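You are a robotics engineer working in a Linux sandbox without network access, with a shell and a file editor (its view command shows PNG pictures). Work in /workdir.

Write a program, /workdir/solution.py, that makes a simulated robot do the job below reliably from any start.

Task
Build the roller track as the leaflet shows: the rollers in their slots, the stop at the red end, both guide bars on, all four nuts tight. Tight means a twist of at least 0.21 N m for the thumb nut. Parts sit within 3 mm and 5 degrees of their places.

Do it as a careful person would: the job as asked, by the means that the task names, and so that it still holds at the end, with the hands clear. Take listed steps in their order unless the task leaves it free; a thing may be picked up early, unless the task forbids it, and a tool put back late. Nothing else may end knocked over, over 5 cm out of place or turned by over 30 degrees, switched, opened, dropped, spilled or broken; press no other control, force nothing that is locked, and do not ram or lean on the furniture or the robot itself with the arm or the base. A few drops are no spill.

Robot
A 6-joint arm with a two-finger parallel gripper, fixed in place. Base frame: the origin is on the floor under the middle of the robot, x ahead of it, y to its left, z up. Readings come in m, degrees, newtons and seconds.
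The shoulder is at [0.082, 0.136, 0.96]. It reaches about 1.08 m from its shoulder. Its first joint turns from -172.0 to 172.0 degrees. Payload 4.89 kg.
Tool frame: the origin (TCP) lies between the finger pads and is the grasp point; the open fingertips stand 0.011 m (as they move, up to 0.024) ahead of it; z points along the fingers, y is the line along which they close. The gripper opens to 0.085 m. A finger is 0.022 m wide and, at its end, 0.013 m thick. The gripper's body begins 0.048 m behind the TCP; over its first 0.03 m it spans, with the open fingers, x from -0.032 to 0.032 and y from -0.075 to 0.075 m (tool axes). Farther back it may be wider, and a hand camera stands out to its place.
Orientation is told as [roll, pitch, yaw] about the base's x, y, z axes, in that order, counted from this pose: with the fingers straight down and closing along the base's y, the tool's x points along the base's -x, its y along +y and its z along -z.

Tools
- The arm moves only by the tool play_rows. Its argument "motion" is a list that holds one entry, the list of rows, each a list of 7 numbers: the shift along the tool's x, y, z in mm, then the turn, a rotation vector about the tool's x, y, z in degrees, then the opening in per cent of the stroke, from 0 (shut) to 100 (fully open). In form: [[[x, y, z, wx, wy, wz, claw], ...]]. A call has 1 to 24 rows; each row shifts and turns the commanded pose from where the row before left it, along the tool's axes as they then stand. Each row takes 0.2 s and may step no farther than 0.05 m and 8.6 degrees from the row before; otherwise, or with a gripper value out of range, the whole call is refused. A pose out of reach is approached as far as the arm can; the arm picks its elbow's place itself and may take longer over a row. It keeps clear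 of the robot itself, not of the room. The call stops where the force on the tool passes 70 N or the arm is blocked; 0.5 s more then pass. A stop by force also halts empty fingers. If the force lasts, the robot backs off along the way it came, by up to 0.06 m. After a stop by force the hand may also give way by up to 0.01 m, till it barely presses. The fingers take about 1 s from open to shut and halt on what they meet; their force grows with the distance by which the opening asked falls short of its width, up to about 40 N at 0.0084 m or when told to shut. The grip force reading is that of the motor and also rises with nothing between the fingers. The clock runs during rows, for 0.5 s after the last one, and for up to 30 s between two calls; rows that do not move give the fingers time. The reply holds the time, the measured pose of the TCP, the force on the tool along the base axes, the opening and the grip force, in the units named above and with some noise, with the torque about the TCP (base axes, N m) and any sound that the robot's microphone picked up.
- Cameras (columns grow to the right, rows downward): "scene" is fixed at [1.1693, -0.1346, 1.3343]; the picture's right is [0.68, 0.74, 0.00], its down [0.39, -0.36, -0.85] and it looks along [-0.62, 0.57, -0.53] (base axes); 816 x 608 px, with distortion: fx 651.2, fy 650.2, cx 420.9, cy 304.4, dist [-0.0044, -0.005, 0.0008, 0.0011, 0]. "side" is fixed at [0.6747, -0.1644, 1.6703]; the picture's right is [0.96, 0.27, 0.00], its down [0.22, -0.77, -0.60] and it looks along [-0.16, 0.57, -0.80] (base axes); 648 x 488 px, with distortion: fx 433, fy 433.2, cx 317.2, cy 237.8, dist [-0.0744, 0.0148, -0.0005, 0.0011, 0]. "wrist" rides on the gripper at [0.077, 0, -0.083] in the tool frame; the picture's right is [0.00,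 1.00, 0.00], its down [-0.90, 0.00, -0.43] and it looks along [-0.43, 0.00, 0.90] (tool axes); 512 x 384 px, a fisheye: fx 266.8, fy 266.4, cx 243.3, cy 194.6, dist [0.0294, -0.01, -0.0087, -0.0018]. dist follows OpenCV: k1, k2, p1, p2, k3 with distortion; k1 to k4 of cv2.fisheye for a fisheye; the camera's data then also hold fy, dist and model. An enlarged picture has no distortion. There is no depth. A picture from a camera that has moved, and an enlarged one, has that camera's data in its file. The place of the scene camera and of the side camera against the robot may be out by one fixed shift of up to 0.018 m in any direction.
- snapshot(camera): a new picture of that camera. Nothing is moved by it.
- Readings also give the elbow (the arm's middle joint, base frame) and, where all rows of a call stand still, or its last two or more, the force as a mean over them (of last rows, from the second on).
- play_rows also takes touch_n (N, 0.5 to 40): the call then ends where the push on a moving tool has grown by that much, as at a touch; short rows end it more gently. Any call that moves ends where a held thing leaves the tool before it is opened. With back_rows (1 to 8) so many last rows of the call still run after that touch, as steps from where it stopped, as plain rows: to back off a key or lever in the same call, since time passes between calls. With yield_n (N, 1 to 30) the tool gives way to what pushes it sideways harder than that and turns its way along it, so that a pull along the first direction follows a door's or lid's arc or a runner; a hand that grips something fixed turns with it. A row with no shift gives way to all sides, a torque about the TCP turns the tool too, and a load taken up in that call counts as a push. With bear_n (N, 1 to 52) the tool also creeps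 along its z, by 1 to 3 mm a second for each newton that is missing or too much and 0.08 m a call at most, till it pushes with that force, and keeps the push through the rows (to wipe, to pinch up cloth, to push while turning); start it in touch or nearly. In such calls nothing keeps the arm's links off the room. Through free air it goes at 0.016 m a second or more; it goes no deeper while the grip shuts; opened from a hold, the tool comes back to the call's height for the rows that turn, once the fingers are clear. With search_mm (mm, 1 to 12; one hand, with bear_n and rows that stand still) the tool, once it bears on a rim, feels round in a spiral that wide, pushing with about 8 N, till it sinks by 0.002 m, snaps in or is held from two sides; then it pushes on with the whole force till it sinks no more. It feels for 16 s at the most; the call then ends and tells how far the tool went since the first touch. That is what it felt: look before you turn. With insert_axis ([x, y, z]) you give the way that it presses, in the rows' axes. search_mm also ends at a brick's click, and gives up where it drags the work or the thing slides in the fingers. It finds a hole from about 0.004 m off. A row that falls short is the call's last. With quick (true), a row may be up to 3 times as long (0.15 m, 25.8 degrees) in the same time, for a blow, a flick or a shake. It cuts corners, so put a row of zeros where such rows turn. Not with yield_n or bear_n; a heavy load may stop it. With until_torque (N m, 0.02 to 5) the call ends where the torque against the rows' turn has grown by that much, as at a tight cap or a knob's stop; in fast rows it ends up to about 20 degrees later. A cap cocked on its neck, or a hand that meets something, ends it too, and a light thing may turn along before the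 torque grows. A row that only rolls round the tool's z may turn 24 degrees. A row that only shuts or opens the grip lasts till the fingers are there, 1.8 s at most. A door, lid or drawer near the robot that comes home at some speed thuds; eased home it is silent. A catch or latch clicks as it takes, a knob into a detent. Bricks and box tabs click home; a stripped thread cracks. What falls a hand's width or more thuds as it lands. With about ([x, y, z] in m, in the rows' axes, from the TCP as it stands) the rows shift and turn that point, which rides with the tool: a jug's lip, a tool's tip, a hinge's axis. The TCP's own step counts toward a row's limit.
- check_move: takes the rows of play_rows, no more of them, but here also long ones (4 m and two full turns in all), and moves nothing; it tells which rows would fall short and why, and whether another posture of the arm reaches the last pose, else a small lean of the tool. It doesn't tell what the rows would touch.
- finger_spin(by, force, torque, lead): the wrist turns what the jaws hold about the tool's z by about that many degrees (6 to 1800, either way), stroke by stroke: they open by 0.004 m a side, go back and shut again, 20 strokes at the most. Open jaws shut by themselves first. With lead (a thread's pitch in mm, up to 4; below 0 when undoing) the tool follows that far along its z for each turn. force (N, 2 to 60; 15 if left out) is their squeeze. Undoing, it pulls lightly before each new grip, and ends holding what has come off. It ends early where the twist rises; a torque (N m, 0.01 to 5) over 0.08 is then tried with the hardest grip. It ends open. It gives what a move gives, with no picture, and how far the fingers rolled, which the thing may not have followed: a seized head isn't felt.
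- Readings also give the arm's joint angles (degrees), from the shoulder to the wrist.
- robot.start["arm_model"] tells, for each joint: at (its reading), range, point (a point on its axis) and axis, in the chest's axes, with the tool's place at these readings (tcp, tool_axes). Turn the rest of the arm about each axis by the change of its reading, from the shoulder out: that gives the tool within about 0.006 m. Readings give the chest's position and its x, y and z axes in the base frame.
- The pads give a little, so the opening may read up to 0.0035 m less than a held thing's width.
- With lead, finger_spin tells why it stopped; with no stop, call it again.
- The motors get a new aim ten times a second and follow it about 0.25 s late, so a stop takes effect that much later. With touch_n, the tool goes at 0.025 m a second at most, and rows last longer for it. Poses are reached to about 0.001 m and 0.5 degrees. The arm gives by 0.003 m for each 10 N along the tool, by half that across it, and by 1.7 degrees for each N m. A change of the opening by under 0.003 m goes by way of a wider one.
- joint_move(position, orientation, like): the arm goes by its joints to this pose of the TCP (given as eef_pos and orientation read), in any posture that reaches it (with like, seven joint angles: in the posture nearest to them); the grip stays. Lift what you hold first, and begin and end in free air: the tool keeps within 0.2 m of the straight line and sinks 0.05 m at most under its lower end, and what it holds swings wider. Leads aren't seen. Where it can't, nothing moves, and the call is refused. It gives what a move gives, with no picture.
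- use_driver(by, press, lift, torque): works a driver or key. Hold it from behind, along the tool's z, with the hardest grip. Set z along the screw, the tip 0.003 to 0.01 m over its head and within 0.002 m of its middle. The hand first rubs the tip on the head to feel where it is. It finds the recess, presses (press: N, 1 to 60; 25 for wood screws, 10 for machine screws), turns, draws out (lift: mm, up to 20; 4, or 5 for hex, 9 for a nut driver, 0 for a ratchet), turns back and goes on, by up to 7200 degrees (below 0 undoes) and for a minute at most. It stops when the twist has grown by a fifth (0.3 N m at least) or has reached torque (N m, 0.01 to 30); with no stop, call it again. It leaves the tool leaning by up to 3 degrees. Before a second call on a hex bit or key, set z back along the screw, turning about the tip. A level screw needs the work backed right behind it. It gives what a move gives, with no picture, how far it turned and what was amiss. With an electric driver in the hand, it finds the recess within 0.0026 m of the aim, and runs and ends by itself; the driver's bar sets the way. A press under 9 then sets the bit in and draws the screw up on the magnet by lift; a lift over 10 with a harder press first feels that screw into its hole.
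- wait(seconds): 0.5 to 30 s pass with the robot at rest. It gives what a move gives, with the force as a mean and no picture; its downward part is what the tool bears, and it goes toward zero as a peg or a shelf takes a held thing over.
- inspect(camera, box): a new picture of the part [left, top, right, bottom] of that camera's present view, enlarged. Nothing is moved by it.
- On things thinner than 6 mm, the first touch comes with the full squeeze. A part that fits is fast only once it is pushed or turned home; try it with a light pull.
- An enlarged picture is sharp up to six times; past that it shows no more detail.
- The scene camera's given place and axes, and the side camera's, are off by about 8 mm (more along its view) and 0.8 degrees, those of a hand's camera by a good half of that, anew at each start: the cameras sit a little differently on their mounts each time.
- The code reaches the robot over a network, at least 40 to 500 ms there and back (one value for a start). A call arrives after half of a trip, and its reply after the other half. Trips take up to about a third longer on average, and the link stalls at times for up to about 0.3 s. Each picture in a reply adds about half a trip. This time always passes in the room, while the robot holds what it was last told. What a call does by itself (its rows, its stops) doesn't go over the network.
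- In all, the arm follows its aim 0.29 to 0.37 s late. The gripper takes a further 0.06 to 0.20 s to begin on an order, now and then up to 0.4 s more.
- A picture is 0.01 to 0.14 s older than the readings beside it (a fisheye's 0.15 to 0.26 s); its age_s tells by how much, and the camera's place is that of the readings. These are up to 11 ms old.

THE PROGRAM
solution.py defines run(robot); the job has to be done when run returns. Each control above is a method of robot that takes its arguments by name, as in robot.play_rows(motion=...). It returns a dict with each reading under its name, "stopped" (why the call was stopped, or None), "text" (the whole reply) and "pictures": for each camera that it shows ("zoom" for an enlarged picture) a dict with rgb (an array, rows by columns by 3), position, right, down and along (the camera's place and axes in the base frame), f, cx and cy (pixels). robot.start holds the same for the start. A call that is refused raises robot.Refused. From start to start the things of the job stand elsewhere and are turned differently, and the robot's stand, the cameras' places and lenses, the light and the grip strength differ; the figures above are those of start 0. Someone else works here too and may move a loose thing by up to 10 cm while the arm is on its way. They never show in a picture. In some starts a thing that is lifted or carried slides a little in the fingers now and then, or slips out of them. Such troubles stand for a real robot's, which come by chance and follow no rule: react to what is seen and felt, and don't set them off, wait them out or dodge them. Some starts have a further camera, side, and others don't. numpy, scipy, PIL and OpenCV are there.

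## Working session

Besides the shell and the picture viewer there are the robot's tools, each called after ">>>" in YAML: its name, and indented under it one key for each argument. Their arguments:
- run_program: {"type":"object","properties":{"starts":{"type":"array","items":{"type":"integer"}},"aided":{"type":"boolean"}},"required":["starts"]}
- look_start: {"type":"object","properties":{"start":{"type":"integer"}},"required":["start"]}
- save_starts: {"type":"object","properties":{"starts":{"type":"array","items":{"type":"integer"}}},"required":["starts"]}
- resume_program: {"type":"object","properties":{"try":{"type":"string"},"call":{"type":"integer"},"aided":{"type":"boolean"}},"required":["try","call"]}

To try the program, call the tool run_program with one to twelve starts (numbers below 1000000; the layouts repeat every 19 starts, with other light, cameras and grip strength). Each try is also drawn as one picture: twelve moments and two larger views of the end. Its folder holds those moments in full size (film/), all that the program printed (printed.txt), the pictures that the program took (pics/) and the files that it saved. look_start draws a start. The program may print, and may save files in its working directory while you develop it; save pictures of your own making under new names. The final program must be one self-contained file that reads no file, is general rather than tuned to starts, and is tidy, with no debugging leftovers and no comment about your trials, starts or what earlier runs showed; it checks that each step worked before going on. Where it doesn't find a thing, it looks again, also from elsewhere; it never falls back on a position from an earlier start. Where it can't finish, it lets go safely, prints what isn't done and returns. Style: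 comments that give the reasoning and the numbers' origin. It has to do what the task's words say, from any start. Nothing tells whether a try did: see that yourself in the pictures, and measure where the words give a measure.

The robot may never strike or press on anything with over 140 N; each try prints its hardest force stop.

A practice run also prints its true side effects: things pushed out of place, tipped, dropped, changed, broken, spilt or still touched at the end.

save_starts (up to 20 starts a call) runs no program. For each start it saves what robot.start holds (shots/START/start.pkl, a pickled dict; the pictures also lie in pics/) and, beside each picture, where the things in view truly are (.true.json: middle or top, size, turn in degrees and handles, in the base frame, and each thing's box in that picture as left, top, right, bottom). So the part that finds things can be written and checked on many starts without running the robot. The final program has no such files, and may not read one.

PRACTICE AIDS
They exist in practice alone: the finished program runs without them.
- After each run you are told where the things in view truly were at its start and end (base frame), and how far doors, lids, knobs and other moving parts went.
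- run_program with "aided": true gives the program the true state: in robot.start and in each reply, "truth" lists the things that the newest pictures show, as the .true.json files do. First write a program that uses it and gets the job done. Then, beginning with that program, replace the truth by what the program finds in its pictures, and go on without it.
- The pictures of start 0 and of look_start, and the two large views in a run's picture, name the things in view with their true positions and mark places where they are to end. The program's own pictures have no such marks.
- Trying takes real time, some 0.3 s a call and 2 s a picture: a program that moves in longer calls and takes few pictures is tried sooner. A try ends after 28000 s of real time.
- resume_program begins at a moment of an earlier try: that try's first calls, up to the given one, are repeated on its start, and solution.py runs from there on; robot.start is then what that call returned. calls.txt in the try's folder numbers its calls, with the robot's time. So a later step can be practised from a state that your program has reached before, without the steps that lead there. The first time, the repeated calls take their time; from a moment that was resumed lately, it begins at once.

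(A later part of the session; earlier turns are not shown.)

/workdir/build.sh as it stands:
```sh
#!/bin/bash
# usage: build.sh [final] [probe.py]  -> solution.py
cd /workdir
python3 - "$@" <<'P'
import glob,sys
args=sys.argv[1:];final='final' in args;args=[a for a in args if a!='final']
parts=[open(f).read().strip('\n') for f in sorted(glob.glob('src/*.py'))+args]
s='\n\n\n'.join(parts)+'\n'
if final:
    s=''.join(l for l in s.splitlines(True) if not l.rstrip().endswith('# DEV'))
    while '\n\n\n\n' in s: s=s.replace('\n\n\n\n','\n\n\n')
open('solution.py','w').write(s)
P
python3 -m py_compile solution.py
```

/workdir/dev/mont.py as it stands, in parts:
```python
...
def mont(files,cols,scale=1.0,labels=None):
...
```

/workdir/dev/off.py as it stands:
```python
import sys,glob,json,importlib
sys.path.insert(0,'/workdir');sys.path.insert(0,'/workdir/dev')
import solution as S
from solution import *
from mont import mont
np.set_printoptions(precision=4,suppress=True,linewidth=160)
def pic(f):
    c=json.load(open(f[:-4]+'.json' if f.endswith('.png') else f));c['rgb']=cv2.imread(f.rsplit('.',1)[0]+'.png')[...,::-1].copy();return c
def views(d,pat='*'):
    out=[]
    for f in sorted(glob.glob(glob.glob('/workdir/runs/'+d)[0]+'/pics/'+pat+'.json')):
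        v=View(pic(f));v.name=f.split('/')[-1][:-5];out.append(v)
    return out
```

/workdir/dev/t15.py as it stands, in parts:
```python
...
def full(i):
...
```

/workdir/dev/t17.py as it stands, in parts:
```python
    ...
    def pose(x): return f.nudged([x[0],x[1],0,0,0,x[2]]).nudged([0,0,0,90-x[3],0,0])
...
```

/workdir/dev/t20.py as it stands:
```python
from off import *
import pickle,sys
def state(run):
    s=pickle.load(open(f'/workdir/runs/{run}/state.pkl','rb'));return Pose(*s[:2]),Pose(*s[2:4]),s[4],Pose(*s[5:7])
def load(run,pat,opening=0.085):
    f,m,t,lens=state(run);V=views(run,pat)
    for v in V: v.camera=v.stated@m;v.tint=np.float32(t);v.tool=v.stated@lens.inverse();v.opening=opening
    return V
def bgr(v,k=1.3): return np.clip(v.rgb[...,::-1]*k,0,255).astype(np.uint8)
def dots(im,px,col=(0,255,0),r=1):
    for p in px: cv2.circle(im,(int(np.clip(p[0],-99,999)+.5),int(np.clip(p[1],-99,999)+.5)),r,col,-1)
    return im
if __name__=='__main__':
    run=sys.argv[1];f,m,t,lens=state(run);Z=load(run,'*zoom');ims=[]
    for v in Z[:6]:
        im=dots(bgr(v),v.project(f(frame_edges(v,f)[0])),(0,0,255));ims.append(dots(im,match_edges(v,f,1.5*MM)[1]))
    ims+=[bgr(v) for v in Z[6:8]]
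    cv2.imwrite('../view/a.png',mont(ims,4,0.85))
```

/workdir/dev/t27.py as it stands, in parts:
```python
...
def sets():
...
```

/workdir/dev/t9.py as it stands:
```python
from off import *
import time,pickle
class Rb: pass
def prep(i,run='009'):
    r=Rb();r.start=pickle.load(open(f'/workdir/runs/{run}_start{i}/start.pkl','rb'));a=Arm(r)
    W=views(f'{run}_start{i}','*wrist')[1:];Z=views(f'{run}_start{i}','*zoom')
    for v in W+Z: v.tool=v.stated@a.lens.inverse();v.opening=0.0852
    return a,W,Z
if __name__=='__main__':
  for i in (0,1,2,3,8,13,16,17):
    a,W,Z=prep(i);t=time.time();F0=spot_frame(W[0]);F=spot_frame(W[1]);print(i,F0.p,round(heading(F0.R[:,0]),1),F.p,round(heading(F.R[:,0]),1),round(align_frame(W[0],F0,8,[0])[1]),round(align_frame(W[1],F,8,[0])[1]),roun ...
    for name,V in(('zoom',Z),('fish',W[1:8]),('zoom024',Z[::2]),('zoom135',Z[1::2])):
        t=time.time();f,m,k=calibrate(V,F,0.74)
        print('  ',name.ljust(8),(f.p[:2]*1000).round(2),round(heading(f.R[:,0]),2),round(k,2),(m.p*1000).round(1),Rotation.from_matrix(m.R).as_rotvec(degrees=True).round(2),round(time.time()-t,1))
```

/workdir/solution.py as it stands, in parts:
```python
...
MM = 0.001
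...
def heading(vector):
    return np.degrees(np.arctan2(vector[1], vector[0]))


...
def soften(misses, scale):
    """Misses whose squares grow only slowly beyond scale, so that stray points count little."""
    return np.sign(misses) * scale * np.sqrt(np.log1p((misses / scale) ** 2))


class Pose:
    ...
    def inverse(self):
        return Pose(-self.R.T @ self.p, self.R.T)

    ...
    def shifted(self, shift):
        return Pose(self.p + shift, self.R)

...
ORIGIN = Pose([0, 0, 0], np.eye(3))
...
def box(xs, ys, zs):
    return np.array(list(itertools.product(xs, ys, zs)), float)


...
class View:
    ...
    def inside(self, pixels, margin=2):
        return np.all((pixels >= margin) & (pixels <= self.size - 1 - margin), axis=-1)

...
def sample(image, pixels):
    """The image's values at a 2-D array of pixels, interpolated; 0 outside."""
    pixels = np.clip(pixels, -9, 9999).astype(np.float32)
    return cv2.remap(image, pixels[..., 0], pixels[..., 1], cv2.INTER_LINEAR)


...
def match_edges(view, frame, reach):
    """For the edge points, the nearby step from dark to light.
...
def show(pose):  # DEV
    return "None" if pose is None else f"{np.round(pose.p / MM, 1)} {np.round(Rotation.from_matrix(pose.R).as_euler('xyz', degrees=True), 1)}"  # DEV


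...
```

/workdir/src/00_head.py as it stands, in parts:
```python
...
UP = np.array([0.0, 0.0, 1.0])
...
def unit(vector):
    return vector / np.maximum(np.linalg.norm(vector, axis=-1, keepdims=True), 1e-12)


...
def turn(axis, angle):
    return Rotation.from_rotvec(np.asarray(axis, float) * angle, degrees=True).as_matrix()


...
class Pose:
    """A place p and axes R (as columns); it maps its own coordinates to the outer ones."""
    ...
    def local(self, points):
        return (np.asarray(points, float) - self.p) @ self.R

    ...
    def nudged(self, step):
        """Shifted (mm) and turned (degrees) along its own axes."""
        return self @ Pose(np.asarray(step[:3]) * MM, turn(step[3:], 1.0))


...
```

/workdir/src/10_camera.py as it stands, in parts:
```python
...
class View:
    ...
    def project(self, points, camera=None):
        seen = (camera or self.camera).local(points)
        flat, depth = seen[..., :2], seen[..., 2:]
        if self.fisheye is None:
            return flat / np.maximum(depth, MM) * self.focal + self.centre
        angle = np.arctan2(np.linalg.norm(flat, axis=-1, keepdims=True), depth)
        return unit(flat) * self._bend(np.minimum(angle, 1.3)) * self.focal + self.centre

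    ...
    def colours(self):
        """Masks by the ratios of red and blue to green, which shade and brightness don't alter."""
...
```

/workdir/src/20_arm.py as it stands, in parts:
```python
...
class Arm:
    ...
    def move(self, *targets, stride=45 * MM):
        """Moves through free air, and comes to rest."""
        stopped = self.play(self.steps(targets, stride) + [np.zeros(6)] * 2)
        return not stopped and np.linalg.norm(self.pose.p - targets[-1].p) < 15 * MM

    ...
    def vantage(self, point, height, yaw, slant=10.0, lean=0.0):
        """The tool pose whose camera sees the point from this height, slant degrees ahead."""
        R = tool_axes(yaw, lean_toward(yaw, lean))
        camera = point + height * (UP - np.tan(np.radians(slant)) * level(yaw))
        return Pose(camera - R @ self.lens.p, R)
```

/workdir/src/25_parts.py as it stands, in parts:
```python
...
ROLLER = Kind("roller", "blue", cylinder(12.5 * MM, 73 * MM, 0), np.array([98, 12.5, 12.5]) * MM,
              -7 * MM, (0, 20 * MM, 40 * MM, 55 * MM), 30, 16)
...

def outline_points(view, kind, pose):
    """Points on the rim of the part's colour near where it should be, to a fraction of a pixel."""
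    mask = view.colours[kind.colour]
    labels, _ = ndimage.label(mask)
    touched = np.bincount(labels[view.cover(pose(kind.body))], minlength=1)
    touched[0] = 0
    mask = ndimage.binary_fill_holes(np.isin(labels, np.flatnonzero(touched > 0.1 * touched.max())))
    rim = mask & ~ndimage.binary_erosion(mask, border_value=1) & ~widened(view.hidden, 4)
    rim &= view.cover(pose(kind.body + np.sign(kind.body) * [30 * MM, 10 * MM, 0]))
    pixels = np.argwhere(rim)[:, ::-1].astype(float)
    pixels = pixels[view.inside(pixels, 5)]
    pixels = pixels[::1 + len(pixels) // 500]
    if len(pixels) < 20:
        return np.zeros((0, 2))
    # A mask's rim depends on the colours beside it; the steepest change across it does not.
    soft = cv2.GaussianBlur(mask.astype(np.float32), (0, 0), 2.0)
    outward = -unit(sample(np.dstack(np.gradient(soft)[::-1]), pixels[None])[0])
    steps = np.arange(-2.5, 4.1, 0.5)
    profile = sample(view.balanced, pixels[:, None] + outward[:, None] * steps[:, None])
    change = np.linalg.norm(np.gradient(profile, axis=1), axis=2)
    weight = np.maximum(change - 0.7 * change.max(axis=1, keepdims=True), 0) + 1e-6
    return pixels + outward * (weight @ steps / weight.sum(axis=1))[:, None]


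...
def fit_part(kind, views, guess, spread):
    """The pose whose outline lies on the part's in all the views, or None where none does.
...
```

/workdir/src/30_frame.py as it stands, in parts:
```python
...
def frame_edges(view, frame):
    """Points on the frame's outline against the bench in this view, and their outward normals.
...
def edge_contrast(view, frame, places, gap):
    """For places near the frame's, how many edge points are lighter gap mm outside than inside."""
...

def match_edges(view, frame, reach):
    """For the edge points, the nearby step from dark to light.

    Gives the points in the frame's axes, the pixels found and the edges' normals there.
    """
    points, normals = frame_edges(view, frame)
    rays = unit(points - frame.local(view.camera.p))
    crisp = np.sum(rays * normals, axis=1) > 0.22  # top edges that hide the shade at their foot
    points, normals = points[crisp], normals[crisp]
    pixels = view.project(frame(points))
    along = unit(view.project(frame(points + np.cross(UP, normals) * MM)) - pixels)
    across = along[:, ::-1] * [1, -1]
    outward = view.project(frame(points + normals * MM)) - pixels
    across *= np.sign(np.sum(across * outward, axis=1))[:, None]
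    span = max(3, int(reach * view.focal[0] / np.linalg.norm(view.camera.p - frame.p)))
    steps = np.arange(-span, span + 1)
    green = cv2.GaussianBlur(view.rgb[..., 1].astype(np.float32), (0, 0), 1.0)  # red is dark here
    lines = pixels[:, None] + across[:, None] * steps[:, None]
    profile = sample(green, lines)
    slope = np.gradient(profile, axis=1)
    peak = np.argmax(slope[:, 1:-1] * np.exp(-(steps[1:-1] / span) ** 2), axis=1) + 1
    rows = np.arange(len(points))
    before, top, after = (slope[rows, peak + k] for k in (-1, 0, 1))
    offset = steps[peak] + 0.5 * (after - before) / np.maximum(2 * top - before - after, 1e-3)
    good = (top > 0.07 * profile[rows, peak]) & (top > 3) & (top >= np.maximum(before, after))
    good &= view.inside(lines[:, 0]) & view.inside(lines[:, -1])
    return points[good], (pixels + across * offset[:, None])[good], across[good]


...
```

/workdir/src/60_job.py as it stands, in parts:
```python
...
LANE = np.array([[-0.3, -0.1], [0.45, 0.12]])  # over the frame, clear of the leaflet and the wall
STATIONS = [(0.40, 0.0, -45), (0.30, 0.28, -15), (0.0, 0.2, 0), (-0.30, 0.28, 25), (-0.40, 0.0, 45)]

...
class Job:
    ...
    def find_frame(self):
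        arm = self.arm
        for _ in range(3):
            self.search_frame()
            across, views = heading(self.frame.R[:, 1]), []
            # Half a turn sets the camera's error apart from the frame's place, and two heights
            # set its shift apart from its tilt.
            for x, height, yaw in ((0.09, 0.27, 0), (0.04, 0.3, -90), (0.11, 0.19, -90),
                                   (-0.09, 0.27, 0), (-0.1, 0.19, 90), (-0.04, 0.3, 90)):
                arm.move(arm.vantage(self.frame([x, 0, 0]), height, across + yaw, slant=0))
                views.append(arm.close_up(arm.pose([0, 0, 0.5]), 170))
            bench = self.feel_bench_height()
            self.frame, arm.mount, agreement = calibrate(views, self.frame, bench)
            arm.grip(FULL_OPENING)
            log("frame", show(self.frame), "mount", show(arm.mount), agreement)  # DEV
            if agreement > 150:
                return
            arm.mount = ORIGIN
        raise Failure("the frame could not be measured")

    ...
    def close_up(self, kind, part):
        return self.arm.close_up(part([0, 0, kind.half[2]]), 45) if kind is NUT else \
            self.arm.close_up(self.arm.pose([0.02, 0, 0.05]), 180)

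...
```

View /workdir/view/a.png

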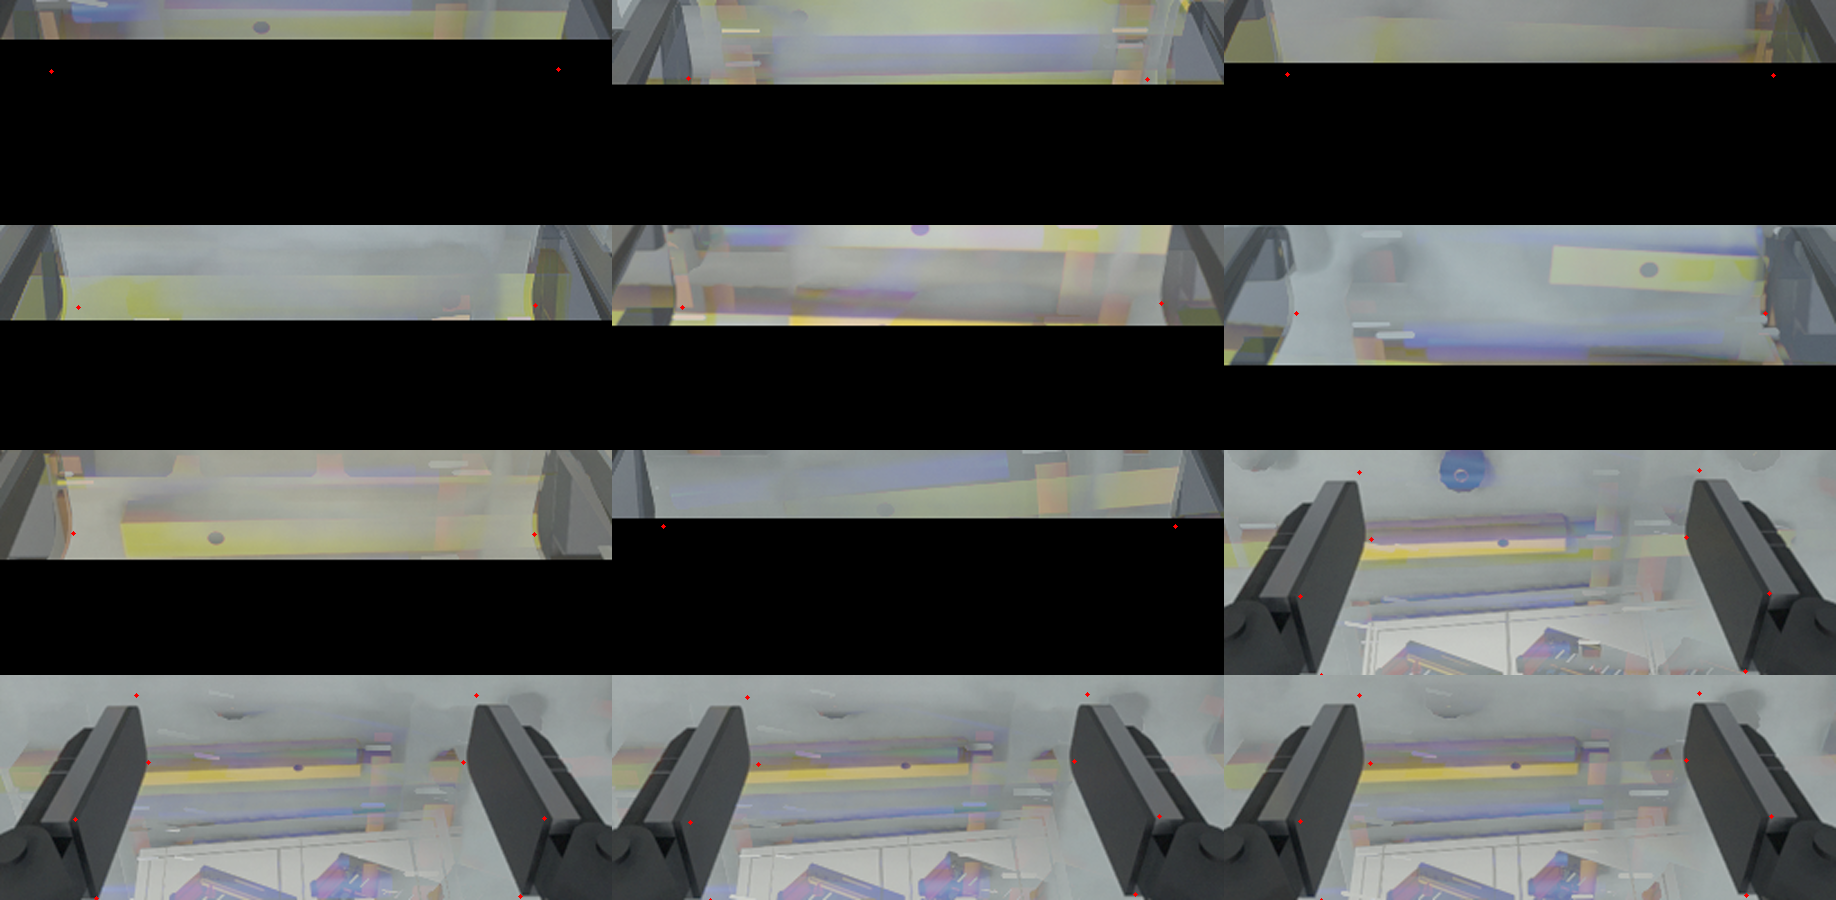

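```bash
cd /workdir; tail -40 runs/009_start0/solution.py; cd dev; python3 - <<'E'
from t27 import *
n,Z,f,m,w=sets()[0];ims=[]
for v in Z:
    print(show(f.inverse()@v.camera),v.focal,v.centre)
    pts,px,nn=match_edges(v,f,1.5*MM);ims.append(dots(bgr(v),px,(0,0,255)))
cv2.imwrite('../view/a.png',mont(ims,6,0.6))
E
```

```text
    for strip, _ in strips(view, "red", BENCH_HEIGHT + top, 2 * (RAIL_Y - RAIL_HALF_WIDTH), 24 * MM):
        for side in (-90, 90):
            R = turn(UP, heading(strip.R[:, 0]) + side)
            found.append(align_frame(view, Pose([*strip.p[:2], BENCH_HEIGHT] - x * R[:, 0], R)))
    frame, contrast = max(found, key=lambda entry: entry[1], default=(None, 0.0))
    return frame if contrast > 60 else None


import pickle
def run(robot):
    arm=Arm(robot)
    pickle.dump(robot.start,open('start.pkl','wb'))
    scene=View(robot.start['pictures']['scene'])
    c=scene.colours
    pts=[scene.at_height(np.argwhere(c[k])[:,::-1],BENCH_HEIGHT+0.02) for k in('blue','red','yellow')]
    print([len(p) for p in pts],[np.median(p,0).round(3) for p in pts])
    hint=np.median(np.vstack(pts[1:]),axis=0)
    yaw=heading(hint-arm.shoulder)
    hint=hint-0.1*level(yaw)
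    P=arm.vantage(hint,0.42,yaw,slant=15)
    arm.move(arm.pose.raised(max(0,P.p[2]-arm.pose.p[2])),P)
    F=spot_frame(arm.picture())
    print('F',F.p,heading(F.R[:,0]))
    side=heading(F.R[:,1])
    arm.move(arm.vantage(F.p,0.34,side))
    F=spot_frame(arm.picture())
    print('F',F.p,heading(F.R[:,0]))
    for x,h,yaw,lean in((0.08,0.27,-90,0),(0.0,0.25,-90,-15),(0.1,0.25,0,0),(-0.08,0.25,0,-15),(-0.08,0.27,90,0),(0.0,0.25,90,-15)):
        p=F([x,0,0])
        arm.move(arm.vantage(p,h,side+yaw,slant=5,lean=lean));arm.play([np.zeros(6)])
        arm.picture();arm.close_up(p,135)
    for x,y,yaw in((0.40,0.0,-45),(0.30,0.28,-15),(0,0.2,0),(-0.30,0.28,25),(-0.40,0.0,45)):
        P=arm.vantage(F([x,y,0]),0.36,side+yaw,slant=22)
        print(F.local(P.p).round(3),arm.posture(P)[2].round(3),arm.move(P));arm.picture()
    arm.grip(0)
    P=Pose(F([0.18,0,0.08]),tool_axes(side))
    arm.move(P.raised(0.05),P)
    print(arm.feel(P.raised(-0.04),3),arm.pose.p,arm.force,arm.pose.p[2]-tip_reach(0)-0.032)
    arm.play([np.zeros(6)]*3);print(arm.pose.p,arm.force,arm.reply['text'])
    arm.move(P.raised(0.1))
[ 52.3   2.  258.6] [154.8   0.2  89.4] [373.3 373.3] [258.8 381.9]
[-29.7  -2.8 239.4] [170.2   0.2  89.4] [404.5 404.5] [251.8 312.5]
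[ 96.2 -15.8 238.8] [154.9   0.1 179.3] [373.3 373.3] [258.8 381.9]
[-83.  -23.3 238. ] [169.6  -0.1 179.3] [403.5 403.5] [258.8 314.7]
[-64.    6.3 259.3] [155.   -0.1 -90.3] [373.3 373.3] [256.5 381.6]
[ 18.2   4.7 238.5] [169.7   0.2 -90.7] [403.5 403.5] [258.8 314.7]
```

View /workdir/view/a.png

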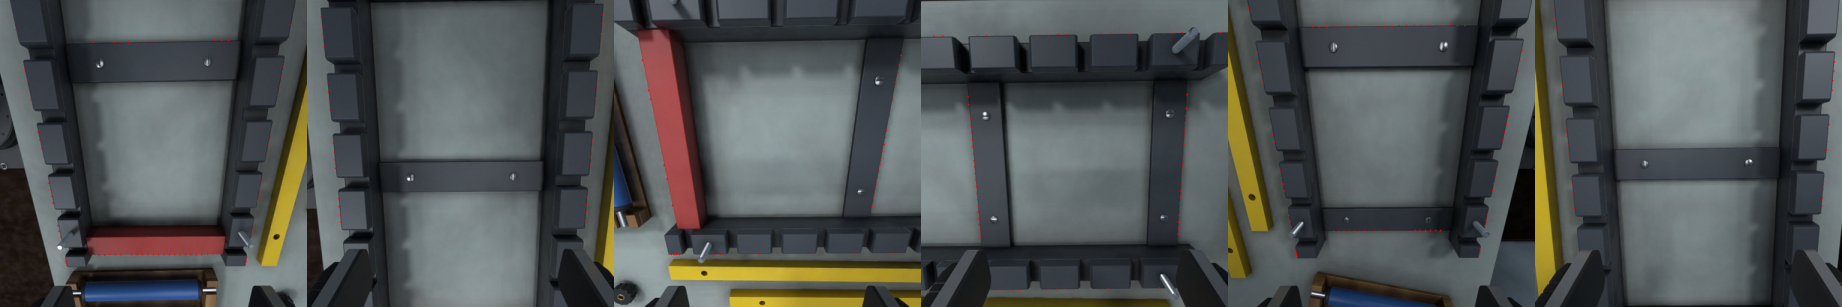

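```bash
cd /workdir/dev; cat > t28.py <<'E'
from t20 import *
from t9 import prep
a,W,Z=prep(0);z0=load('011_start4','*zoom')[0]
F=Pose([0,0,0],np.eye(3))
import copy
def mk(x,h,yaw,lean,y=0):
    v=copy.copy(z0);T=a.vantage(np.array([x,y,0.]),h,90+yaw,slant=0,lean=lean);v.tool=T;v.stated=v.camera=T@a.lens;v.__dict__.pop('hidden',None);return v
def rows(v):
    pts,n=frame_edges(v,F);rays=unit(pts-v.camera.p);k=np.sum(rays*n,1)>.22;pts,n=pts[k],n[k]
    px=v.project(pts);al=unit(v.project(pts+np.cross(UP,n)*MM)-px);ac=al[:,::-1]*[1,-1];ac*=np.sign(np.sum(ac*(v.project(pts+n*MM)-px),1))[:,None]
    J=[]
    for i in range(9):
        x=np.zeros(9);x[i]=.01
        J.append(np.sum((v.project(F.nudged([x[0],x[1],0,0,0,x[2]])(pts),v.stated.nudged(x[3:]))-px)*ac,1)/.01)
    J=np.array(J+[np.ones(len(pts))]).T
    ids=np.round(np.sum(pts*n,1)*1000)*10+n[:,0]+2*n[:,1]
    return J,ids,np.sum((v.project(pts+n*MM)-px)*ac,1)
def cov(spec):
    R=[rows(mk(*s)) for s in spec];J=np.vstack([r[0] for r in R]);ids=np.concatenate([r[1] for r in R]);g=np.concatenate([r[2] for r in R]);vi=np.concatenate([np.full(len(r[0]),i) for i,r in enumerate(R)])
    same=ids[:,None]==ids;sv=vi[:,None]==vi
    C=.2**2*np.eye(len(J))+.12**2*(same&sv)+.2**2*same*np.outer(g,g)+sv*((J[:,3:6]@J[:,3:6].T)*.07**2+(J[:,6:9]@J[:,6:9].T)*.02**2)
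    sp=np.array([99,99,99,5,5,5,.5,.5,.5,.3])
    A=np.linalg.inv(J.T@J+np.diag(.04/sp**2))@J.T;P=A@C@A.T
    tip=a.lens.local([0,0,.015]);G=np.array([(a.lens.nudged(np.eye(6)[i]*.01)(tip)-[0,0,.015])/MM/.01 for i in range(6)]).T
    return np.sqrt(np.diag(P)[:3]).round(2),np.sqrt(np.diag(G@P[3:9,3:9]@G.T)).round(2),len(J)
for name,spec in {
 'now':[(0.09, 0.27, 0,0), (0.04, 0.3, -90,0), (0.11, 0.19, -90,0),(-0.09, 0.27, 0,0), (-0.1, 0.19, 90,0), (-0.04, 0.3, 90,0)],
 'old':[(0.06,0.27,-90,0),(-0.02,0.25,-90,-15),(0.1,0.25,0,0),(-0.08,0.25,0,-15),(-0.06,0.27,90,0),(0.02,0.25,90,-15)],
 'A':[(0.1,.17,-90,0),(-.12,.17,-90,0),(0,.36,-90,-15),(0,.36,90,-15),(-.1,.17,90,0),(.12,.17,90,0)],
 'B':[(0.1,.17,-90,0),(-.12,.17,-90,0),(0,.36,-90,0),(0,.36,90,0),(-.1,.17,90,0),(.12,.17,90,0)],
 'C':[(0.1,.17,-90,0),(-.12,.17,-90,0),(0,.36,-90,-15),(.1,.2,0,-15),(-.1,.2,0,-15),(0,.36,90,-15),(-.1,.17,90,0),(.12,.17,90,0)],
 'D':[(0.1,.17,-90,0),(-.12,.17,-90,0),(0,.36,-90,-15),(.1,.22,0,-15),(-.1,.22,0,-15),(0,.36,0,0),(0,.36,90,-15),(-.1,.17,90,0),(.12,.17,90,0)],
 'E':[(0.12,.19,-90,0),(-.12,.19,-90,0),(0,.36,-90,-15),(0,.36,90,-15),(-.12,.19,90,0),(.12,.19,90,0)],
 'F':[(0.12,.19,-90,0),(-.12,.19,-90,0),(0,.36,-90,-15),(0.1,.25,0,-15),(0,.36,90,-15),(-.12,.19,90,0),(.12,.19,90,0)],
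 }.items(): print(name,*cov(spec))
E
python3 t28.py
```

```text
now [0.14 0.16 0.06] [0.19 0.31 0.27] 399
old [0.12 0.16 0.04] [0.17 0.16 0.25] 504
A [0.15 0.15 0.03] [0.12 0.13 0.14] 450
B [0.16 0.15 0.03] [0.11 0.13 0.12] 374
C [0.14 0.15 0.03] [0.11 0.12 0.14] 603
D [0.14 0.15 0.03] [0.11 0.1  0.13] 735
E [0.15 0.15 0.03] [0.1  0.15 0.17] 498
F [0.14 0.15 0.03] [0.1  0.14 0.17] 587
```

```bash
cd /workdir && python3 - <<'E'
s=open('src/30_frame.py').read()
old=s[s.index('def match_edges'):]
new='''def crisp_edges(view, frame):
    """The frame's top edges that hide the shade at their foot: points, directions, normals."""
    points, normals = frame_edges(view, frame)
    crisp = np.sum(unit(points - frame.local(view.camera.p)) * normals, axis=1) > 0.22
    return points[crisp], np.cross(UP, normals[crisp]), normals[crisp]


def finger_edges():
    """The same for the outline of the wide open pads, in the tool's axes."""
    inner, tip, half = FINGER  # DEV
    edges = []
    for side in (-1, 1):
        edges += [([half, side * y, tip], [0, 1, 0], [0, 0, 1]) for y in inner + np.arange(2.0, 5.1)]
        edges += [([x, side * inner, tip], [1, 0, 0], [0, -side, 0]) for x in np.arange(-6, 7, 2.0)]
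        edges += [([-half, side * inner, z], [0, 0, 1], [0, -side, 0]) for z in tip - np.arange(5, 32, 3.0)]
    points, along, normals = np.array(edges).swapaxes(0, 1)
    return points * MM, along, normals


FINGER = [43.0, 9.0, 10.0]  # DEV


def match_edges(view, body, edges, reach):
    """For points on the edges of a dark body, the nearby step from dark to light.

    Gives the points in the body's axes, the pixels found and the edges' normals there.
    """
    points, along, normals = edges
    pixels = view.project(body(points))
    across = unit(view.project(body(points + along * MM)) - pixels)[:, ::-1] * [1, -1]
    outward = view.project(body(points + normals * MM)) - pixels
    across *= np.sign(np.sum(across * outward, axis=1))[:, None]
    span = max(3, int(reach * view.focal[0] / np.linalg.norm(view.camera.p - body.p)))
    steps = np.arange(-span, span + 1)
    green = cv2.GaussianBlur(view.rgb[..., 1].astype(np.float32), (0, 0), 1.0)  # red is dark here
    lines = pixels[:, None] + across[:, None] * steps[:, None]
    profile = sample(green, lines)
    slope = np.gradient(profile, axis=1)
    peak = np.argmax(slope[:, 1:-1] * np.exp(-(steps[1:-1] / span) ** 2), axis=1) + 1
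    rows = np.arange(len(points))
    before, top, after = (slope[rows, peak + k] for k in (-1, 0, 1))
    offset = steps[peak] + 0.5 * (after - before) / np.maximum(2 * top - before - after, 1e-3)
    good = (top > 0.07 * profile[rows, peak]) & (top > 3) & (top >= np.maximum(before, after))
    good &= view.inside(lines[:, 0]) & view.inside(lines[:, -1])
    return points[good], (pixels + across * offset[:, None])[good], across[good]


def calibrate(views, apparent, bench):
    """Fits the frame's place and the wrist camera's mounting error to the edges in the views.

    apparent is the frame as it shows with the hand turned as in the first view; views turned
    against that set the camera's error apart from the frame's place, and the near fingers set
    its shift apart from its tilt. Gives the frame, the camera's true pose within its stated
    one, and the share of the frame's edge points that agree to 0.4 mm.
    """
    def unpack(x):
        return frame.nudged([x[0], x[1], 0, 0, 0, x[2]]), ORIGIN.nudged(x[3:9])

    def misses(x, matches):
        place, mount = unpack(x)
        found = []
        for view, body, points, pixels, normals in matches:
            points = (body or place)(points)
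            miss = np.sum((view.project(points, view.stated @ mount) - pixels) * normals, axis=1)
            distance = np.linalg.norm(points - view.stated.p, axis=1)
            found.append((miss + x[9]) / view.focal[0] * distance / MM)  # blur fattens dark things
        return np.concatenate(found)

    # A first guess: the sideways error of the camera that fits all the views at once.
    first = views[0].tool.R
    errors = box(np.arange(-21, 22, 1.5), np.arange(-21, 22, 1.5), (0,)) * MM
    contrast = sum(edge_contrast(view, apparent, [apparent.shifted((first - view.tool.R) @ error)
                                                  for error in errors], 3) for view in views)
    shift = first @ errors[np.argmax(contrast)] + (bench - apparent.p[2]) * UP
    frame = apparent.shifted(shift)
    x = np.array([0, 0, 0, *shift @ views[0].stated.R / MM, 0, 0, 0, 0])
    # The mounting is good to about 5 mm and half a degree, which holds it where views don't.
    spread = np.array([99, 99, 99, 5, 5, 5, 0.5, 0.5, 0.5, 0.3])
    for reach in (5, 3, 3, 2, 1.5):
        place, mount = unpack(x)
        for view in views:
            view.camera = view.stated @ mount
        edges = [crisp_edges(view, place) for view in views]
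        matches = [(view, None, *match_edges(view, place, crisp, reach * MM)) for view, crisp in zip(views, edges)]
        fingers = [(view, view.tool, *match_edges(view, view.tool, finger_edges(), reach * MM))
                   for view in views if reach < 5]
        for scale in (reach / 2, reach / 8):
            x = least_squares(lambda x: np.concatenate([soften(misses(x, matches + fingers), scale),
                                                        0.2 * x / spread]), x, max_nfev=30).x
    return *unpack(x), np.sum(np.abs(misses(x, matches)) < 0.4) / sum(len(points) for points, *_ in edges)
'''
s=s.replace(old,new)
open('src/30_frame.py','w').write(s)
E
./build.sh; cd dev; cat > t29.py <<'E'
from t27 import *
import solution as S
def joint(D,fin,it=4,free_frame=True):
    # D: list of (name,Z,f,m)
    X=[np.zeros(10) for _ in D];G=np.zeros(6+8);fin=np.array(fin,float)
    keys=[(-185,0),(-15,0),(15,0),(192,0),(102,1),(168,0),(-155,0)]
    for reach in (3,2,1.5,1.5)[:it]:
        M=[]
        for (n,Z,f,m),x in zip(D,X):
            F=f.nudged([x[0],x[1],0,0,0,x[2]]);mm=m.nudged(x[3:9]);ms=[]
            for v in Z:
                v.camera=v.stated@mm;v.__dict__.pop('hidden',None)
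                S.FINGER[:]=fin
                p,px,nn=match_edges(v,F,crisp_edges(v,F),reach*MM)
                A=np.zeros((len(p),3,14))
                for k,(val,ax) in enumerate(keys):
                    sel=np.abs((np.abs(p[:,1]) if ax else p[:,0])-val*MM)<1e-6
                    if not ax: sel&=np.abs(p[:,1])<0.08
                    A[sel,ax,6+k]=(np.sign(p[sel,1]) if ax else 1)*MM
                ms.append((v,None,p,px,nn,A))
                p,px,nn=match_edges(v,v.tool,finger_edges(),reach*MM)
                A=np.zeros((len(p),3,14));A[:,1,0]=np.sign(p[:,1])*MM;A[:,2,1]=MM;A[np.abs(np.abs(p[:,0])-fin[2]*MM)<1e-7,0,2]=np.sign(p[np.abs(np.abs(p[:,0])-fin[2]*MM)<1e-7,0])*MM
                ms.append((v,v.tool,p,px,nn,A))
            M.append(ms)
        def res(i,x,g):
            n,Z,f,m=D[i];F=f.nudged([x[0],x[1],0,0,0,x[2]]);mm=m.nudged(x[3:9]);o=[]
            for v,b,p,px,nn,A in M[i]:
                P=(b or F)(p+A@g);o.append((np.sum((v.project(P,v.stated@mm)-px)*nn,1)+x[9])/v.focal[0]*np.linalg.norm(P-v.stated.p,axis=1)/MM)
            return np.concatenate(o)
        for _ in range(6):
            N=10*len(D)+14;H=np.zeros((N,N));b=np.zeros(N)
            for i,x in enumerate(X):
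                r=res(i,x,G);J=np.array([(res(i,x+.01*e,G)-r)/.01 for e in np.eye(10)]+[(res(i,x,G+.01*e)-r)/.01 for e in np.eye(14)]).T
                w=1/(1+(r/(reach/7))**2);idx=np.r_[10*i:10*i+10,N-14:N];H[np.ix_(idx,idx)]+=J.T@(J*w[:,None]);b[idx]+=J.T@(w*r)
            pri=np.r_[np.tile([0]*9+[.4],len(D))+1e-4,[.01]*6,[1 if free_frame else 1e6]*8];cur=np.r_[np.concatenate(X),G]
            cur=cur-np.linalg.solve(H+np.diag(pri),b+pri*cur);X=list(cur[:-14].reshape(-1,10));G=cur[-14:]
        fin+=G[:3];G[:3]=0
    print('finger',fin.round(2),'frame',dict(zip(keys,G[6:].round(2).tolist())))
    for i,((n,Z,f,m),x) in enumerate(zip(D,X)):
        F=f.nudged([x[0],x[1],0,0,0,x[2]]);mm=m.nudged(x[3:9]);r=res(i,x,G)
        print(n,(F.p/MM).round(2),round(heading(F.R[:,0]),2),(mm.p/MM).round(2),Rotation.from_matrix(mm.R).as_rotvec(degrees=True).round(2),x[9].round(2),np.median(abs(r)).round(3),len(r))
if __name__=='__main__':
    D=[s[:4] for s in sets()]
    joint(D,[43,9,10]);joint(D,[43,9,10],free_frame=False)
E
python3 t29.py
```

```text
finger [41.89  9.06  9.57] frame {(-185, 0): -0.31, (-15, 0): -0.1, (15, 0): 0.3, (192, 0): 0.12, (102, 1): 0.41, (168, 0): 0.0, (-155, 0): 0.0}
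9_0 [455.46 442.55 740.01] -45.02 [-2.26 -4.14  9.57] [ 0.42 -0.4   0.24] -0.1 0.122 396
9_1 [526.25 442.27 740.  ] -44.93 [-4.24 -3.5  -1.45] [ 0.23  0.05 -0.17] -0.17 0.11 412
9_2 [456.01 441.58 740.  ] -45.0 [ 0.88 -4.27  4.68] [ 0.04 -0.07 -0.27] -0.24 0.102 371
9_3 [492.24 477.08 740.  ] -44.93 [ 1.21 -2.6  -2.75] [ 0.11 -0.5   0.1 ] -0.25 0.122 445
9_8 [385.08 371.51 740.  ] -45.06 [3.65 0.93 3.04] [-0.12  0.32  0.15] -0.13 0.115 382
9_13 [491.82 477.62 740.  ] -45.0 [ 1.25  5.17 -0.22] [ 0.19  0.53 -0.23] -0.1 0.098 452
9_16 [420.6  335.51 740.  ] -45.0 [-1.87  0.87 -1.85] [ 0.04  0.06 -0.25] -0.15 0.124 457
9_17 [349.41 406.99 740.  ] -45.06 [ 0.63  0.04 10.11] [ 0.62  0.03 -0.1 ] 0.07 0.107 453
010_start4 [420.62 476.83 739.97] -44.98 [-2.04 -4.44 -9.87] [ 0.12  0.49 -0.02] -0.12 0.102 483
011_start4 [420.61 476.63 740.01] -44.93 [-2.29 -4.38 -9.95] [ 0.12  0.58 -0.07] -0.13 0.084 454
012_start4 [420.62 476.75 739.99] -44.92 [ -2.37  -4.33 -10.02] [ 0.12  0.6  -0.1 ] -0.16 0.113 451
013 [420.61 476.71 740.02] -44.9 [-2.44 -4.32 -9.93] [ 0.14  0.64 -0.09] -0.15 0.1 476
finger [41.86  9.25  9.5 ] frame {(-185, 0): -0.0, (-15, 0): 0.0, (15, 0): 0.0, (192, 0): -0.0, (102, 1): 0.0, (168, 0): 0.0, (-155, 0): 0.0}
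9_0 [455.46 442.57 740.01] -44.99 [-2.33 -4.    9.98] [ 0.47 -0.38  0.2 ] 0.06 0.072 436
9_1 [526.23 442.33 740.  ] -44.9 [-4.31 -3.48 -0.98] [ 0.24  0.09 -0.17] 0.04 0.08 489
9_2 [455.96 441.6  740.  ] -44.98 [ 0.79 -4.27  5.14] [ 0.06 -0.05 -0.31] 0.01 0.058 428
9_3 [492.3  477.03 740.  ] -44.9 [ 1.18 -2.64 -2.28] [ 0.12 -0.49  0.11] -0.05 0.099 456
9_8 [385.14 371.49 740.  ] -45.04 [3.55 0.89 3.44] [-0.1   0.34  0.11] 0.07 0.075 454
9_13 [491.84 477.65 740.  ] -44.98 [1.16 5.13 0.15] [ 0.2   0.57 -0.26] 0.07 0.088 489
9_16 [420.63 335.44 740.  ] -44.98 [-1.89  0.88 -1.4 ] [ 0.07  0.07 -0.26] 0.06 0.093 485
9_17 [349.38 407.07 740.  ] -45.05 [ 0.5  -0.   10.49] [ 0.6   0.08 -0.13] 0.23 0.093 458
010_start4 [420.64 476.76 739.97] -44.95 [-2.29 -4.37 -9.42] [ 0.15  0.59 -0.07] 0.03 0.096 500
011_start4 [420.53 476.65 740.01] -44.93 [-2.24 -4.45 -9.51] [ 0.13  0.57 -0.04] -0.02 0.074 473
012_start4 [420.48 476.76 739.99] -44.95 [-2.28 -4.41 -9.58] [ 0.13  0.57 -0.08] -0.04 0.083 486
013 [420.55 476.73 740.02] -44.87 [-2.62 -4.44 -9.46] [ 0.13  0.71 -0.11] -0.03 0.072 485
```

```bash
cd /workdir && python3 - <<'E'
s=open('src/30_frame.py').read()
s=s.replace('''    inner, tip, half = FINGER  # DEV
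''','''    inner, tip, half = 41.9, 9.2, 9.5  # mm, as the rounded pads show in calibrated pictures
''').replace('''FINGER = [43.0, 9.0, 10.0]  # DEV


''','')
s=s.replace('''    errors = box(np.arange(-21, 22, 1.5), np.arange(-21, 22, 1.5), (0,)) * MM
''','''    errors = box(np.arange(-21, 22, 1.5) * MM, np.arange(-21, 22, 1.5) * MM, (apparent.p[2] - bench,))
''').replace('''    shift = first @ errors[np.argmax(contrast)] + (bench - apparent.p[2]) * UP
''','''    shift = first @ errors[np.argmax(contrast)]
''')
open('src/30_frame.py','w').write(s)
s=open('src/60_job.py').read()
old=s[s.index('            # Half a turn sets'):s.index('                views.append(arm.close_up(arm.pose([0, 0, 0.5]), 170))')]
new='''            for x, height, yaw, lean in CALIBRATION_VIEWS:
                arm.move(arm.vantage(self.frame([x, 0, 0]), height, across + yaw, 0, lean))
                self.robot.wait(seconds=0.5)  # the last joint creeps after a turn
'''
s=s.replace(old,new).replace("agreement > 150","agreement > 0.45")
s=s.replace('''STATIONS =''','''# Place along the frame, height, yaw and lean: both ends from near by with the hand turned both
# ways give the frame's direction; the high and the leaned views give the camera's tilt.
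CALIBRATION_VIEWS = [(0, 0.34, 0, 0), (0, 0.34, -90, -15), (-0.12, 0.18, -90, 0), (0.1, 0.18, -90, 0),
                     (0.1, 0.24, 0, -15), (-0.1, 0.24, 0, -15),
                     (-0.1, 0.18, 90, 0), (0.12, 0.18, 90, 0), (0, 0.34, 90, -15)]
STATIONS =''')
open('src/60_job.py','w').write(s)
E
./build.sh; cd dev; cat > t23.py <<'E'
from t20 import *
run='012_start4'
f,m,t,lens=state(run);Z=load(run,'*zoom',0.0244)[-6:];ims=[]
for v in Z:
    v.camera=v.stated@ORIGIN.nudged([-2.28,-4.41,-9.58,0.13,0.57,-0.08])
    g=v.tool@Pose([0,0,.014],turn((1,0,0),180)@turn((0,0,1),180))
    p=fit_part(ROLLER,[v],g,[4,.5,3,.01,6,.5]);print(show(v.tool.inverse()@p))
    im=bgr(v);im[v.hidden]=im[v.hidden]//2+60;dots(im,outline_points(v,ROLLER,g),r=0);dots(im,v.project(p(ROLLER.body)),(0,0,255),0);ims.append(im[60:480,170:350])
cv2.imwrite('../view/a.png',mont(ims,6,1.7))
E
python3 t23.py
```

```text
[-0.9 -0.1 13.9] [-180.    -0.4  179.6]
[-0.1  0.1 11.6] [-180.    -1.9  179.9]
[-0.1  0.1 11.9] [-180.    -2.5  179.9]
[-1.  -0.1 13.8] [-180.    -1.5  179.8]
[ 0.1  0.2 11.3] [ 180.    -3.2 -180. ]
[-0.2  0.1 11.5] [-180.    -2.8  180. ]
```

View /workdir/view/a.png

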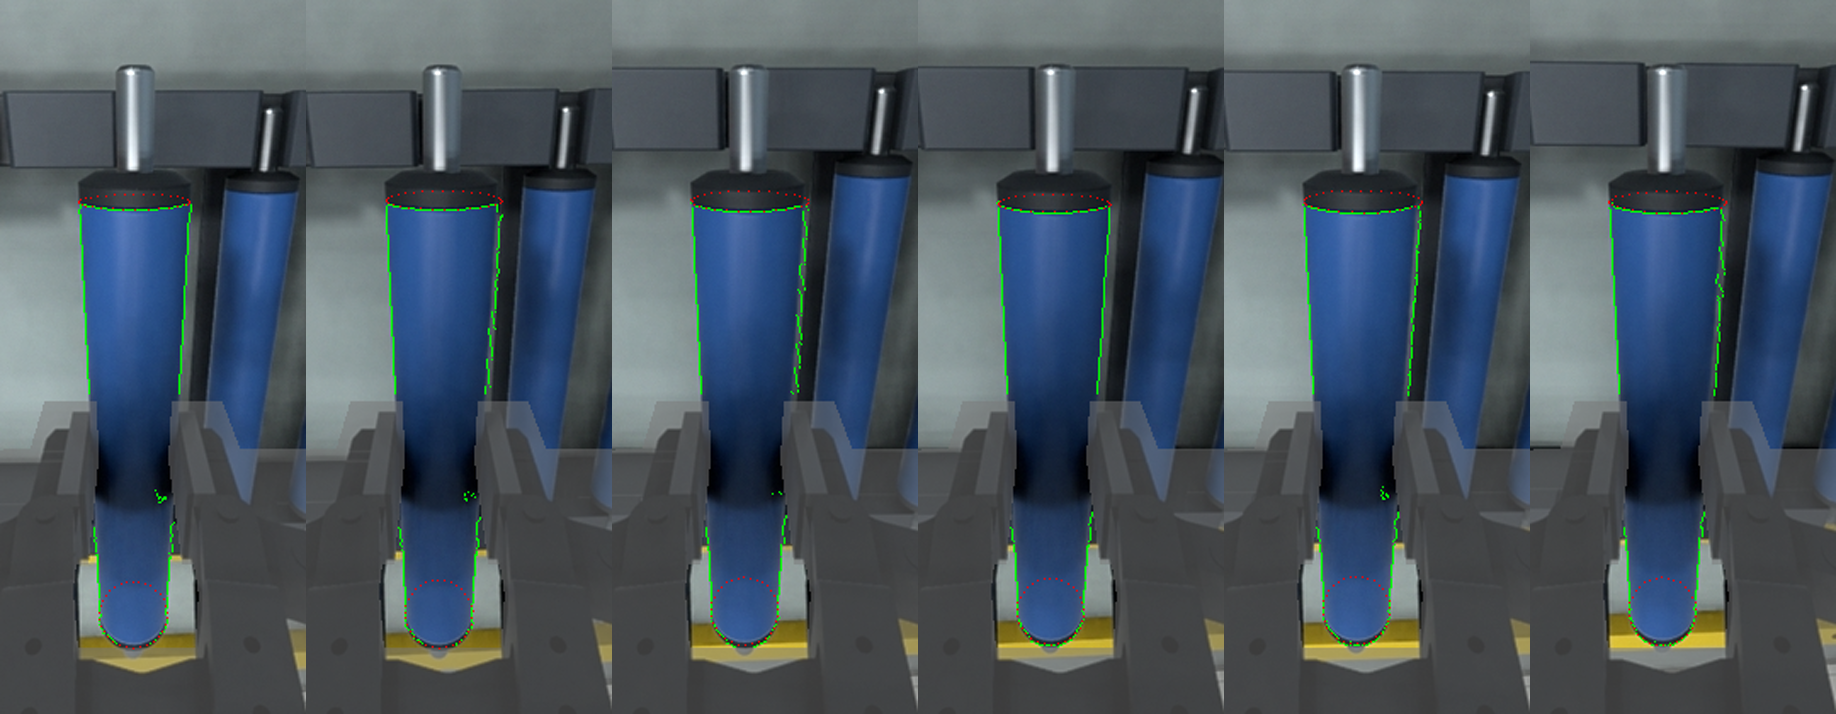

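```bash
cd /workdir && python3 - <<'E'
s=open('src/25_parts.py').read()
s=s.replace('''    change = np.linalg.norm(np.gradient(profile, axis=1), axis=2)
''','''    profile -= (1 - GREYW) * profile.mean(axis=2, keepdims=True)  # grey edges near by must not draw it off
    change = np.linalg.norm(np.gradient(profile, axis=1), axis=2)
''').replace("def outline_points","GREYW=0\ndef outline_points")
open('src/25_parts.py','w').write(s)
E
./build.sh; cd dev; cat > t23.py <<'E'
from t20 import *
run='012_start4'
f,m,t,lens=state(run);Z=load(run,'*zoom',0.0244)[6:]
for v in Z: v.camera=v.stated@ORIGIN.nudged([-2.28,-4.41,-9.58,0.13,0.57,-0.08])
Z=[v for v in Z if v.colours['blue'][190:280,240:270].mean()>.95 and v.colours['blue'][190:280,225:285].mean()>.75]
for w in (1,.3,0):
    S.GREYW=w;R=[]
    for v in Z:
        g=v.tool@Pose([0,0,.015],turn((1,0,0),180)@turn((0,0,1),180))
        p=fit_part(ROLLER,[v],g,[4,.5,3,.01,6,.5]);q=v.tool.inverse()@p;R.append([*q.p/MM,np.degrees(q.R[2,0])])
    print(w);print(np.round(R,1).T)
E
python3 t23.py
```

```text
1
[[-0.5 -0.4 -0.4 -0.8 -0.8 -0.8 -0.2 -0.2 -0.3 -1.  -0.1 -0.2 -1.   0.  -0.3]
 [-0.2 -0.  -0.1 -0.1 -0.1 -0.1 -0.1 -0.1 -0.1 -0.1  0.1  0.1 -0.1  0.2  0.1]
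 [14.2 14.9 15.5 15.5 15.6 15.5 14.4 14.5 14.5 14.  11.7 12.1 13.9 11.4 11.7]
 [-1.3 -0.4 -0.8 -0.8 -0.8 -0.7  0.  -0.  -0.1  0.4  1.9  2.4  1.5  3.2  2.7]]
0.3
[[-0.6 -0.5 -0.2 -0.6 -0.6 -0.6 -0.1 -0.1 -0.1 -0.8 -0.8 -0.8 -0.9 -0.8 -0.8]
 [-0.1 -0.  -0.1 -0.1 -0.1 -0.1 -0.1 -0.1 -0.1 -0.  -0.  -0.  -0.  -0.  -0. ]
 [14.7 15.3 15.3 15.2 15.3 15.2 14.1 14.3 14.3 13.8 13.6 13.5 13.7 13.4 13.6]
 [-1.6 -0.8 -0.9 -0.8 -0.8 -0.7 -0.1 -0.1 -0.1  0.4  0.4  1.1  1.6  1.8  1.8]]
0
[[-0.4 -0.3 -0.2 -0.5 -0.5 -0.5 -0.   0.   0.  -0.6 -0.7 -0.8 -0.8 -0.8 -0.8]
 [-0.  -0.1 -0.1 -0.1 -0.1 -0.1 -0.1 -0.1 -0.1 -0.1 -0.1 -0.1 -0.  -0.1 -0. ]
 [15.8 15.9 15.3 15.1 15.1 15.1 14.1 14.1 14.1 14.2 13.6 13.6 13.6 13.7 13.7]
 [-1.  -0.1 -0.9 -0.9 -0.8 -0.8 -0.2 -0.1 -0.1  0.9  0.3  1.   1.5  1.5  1.6]]
```

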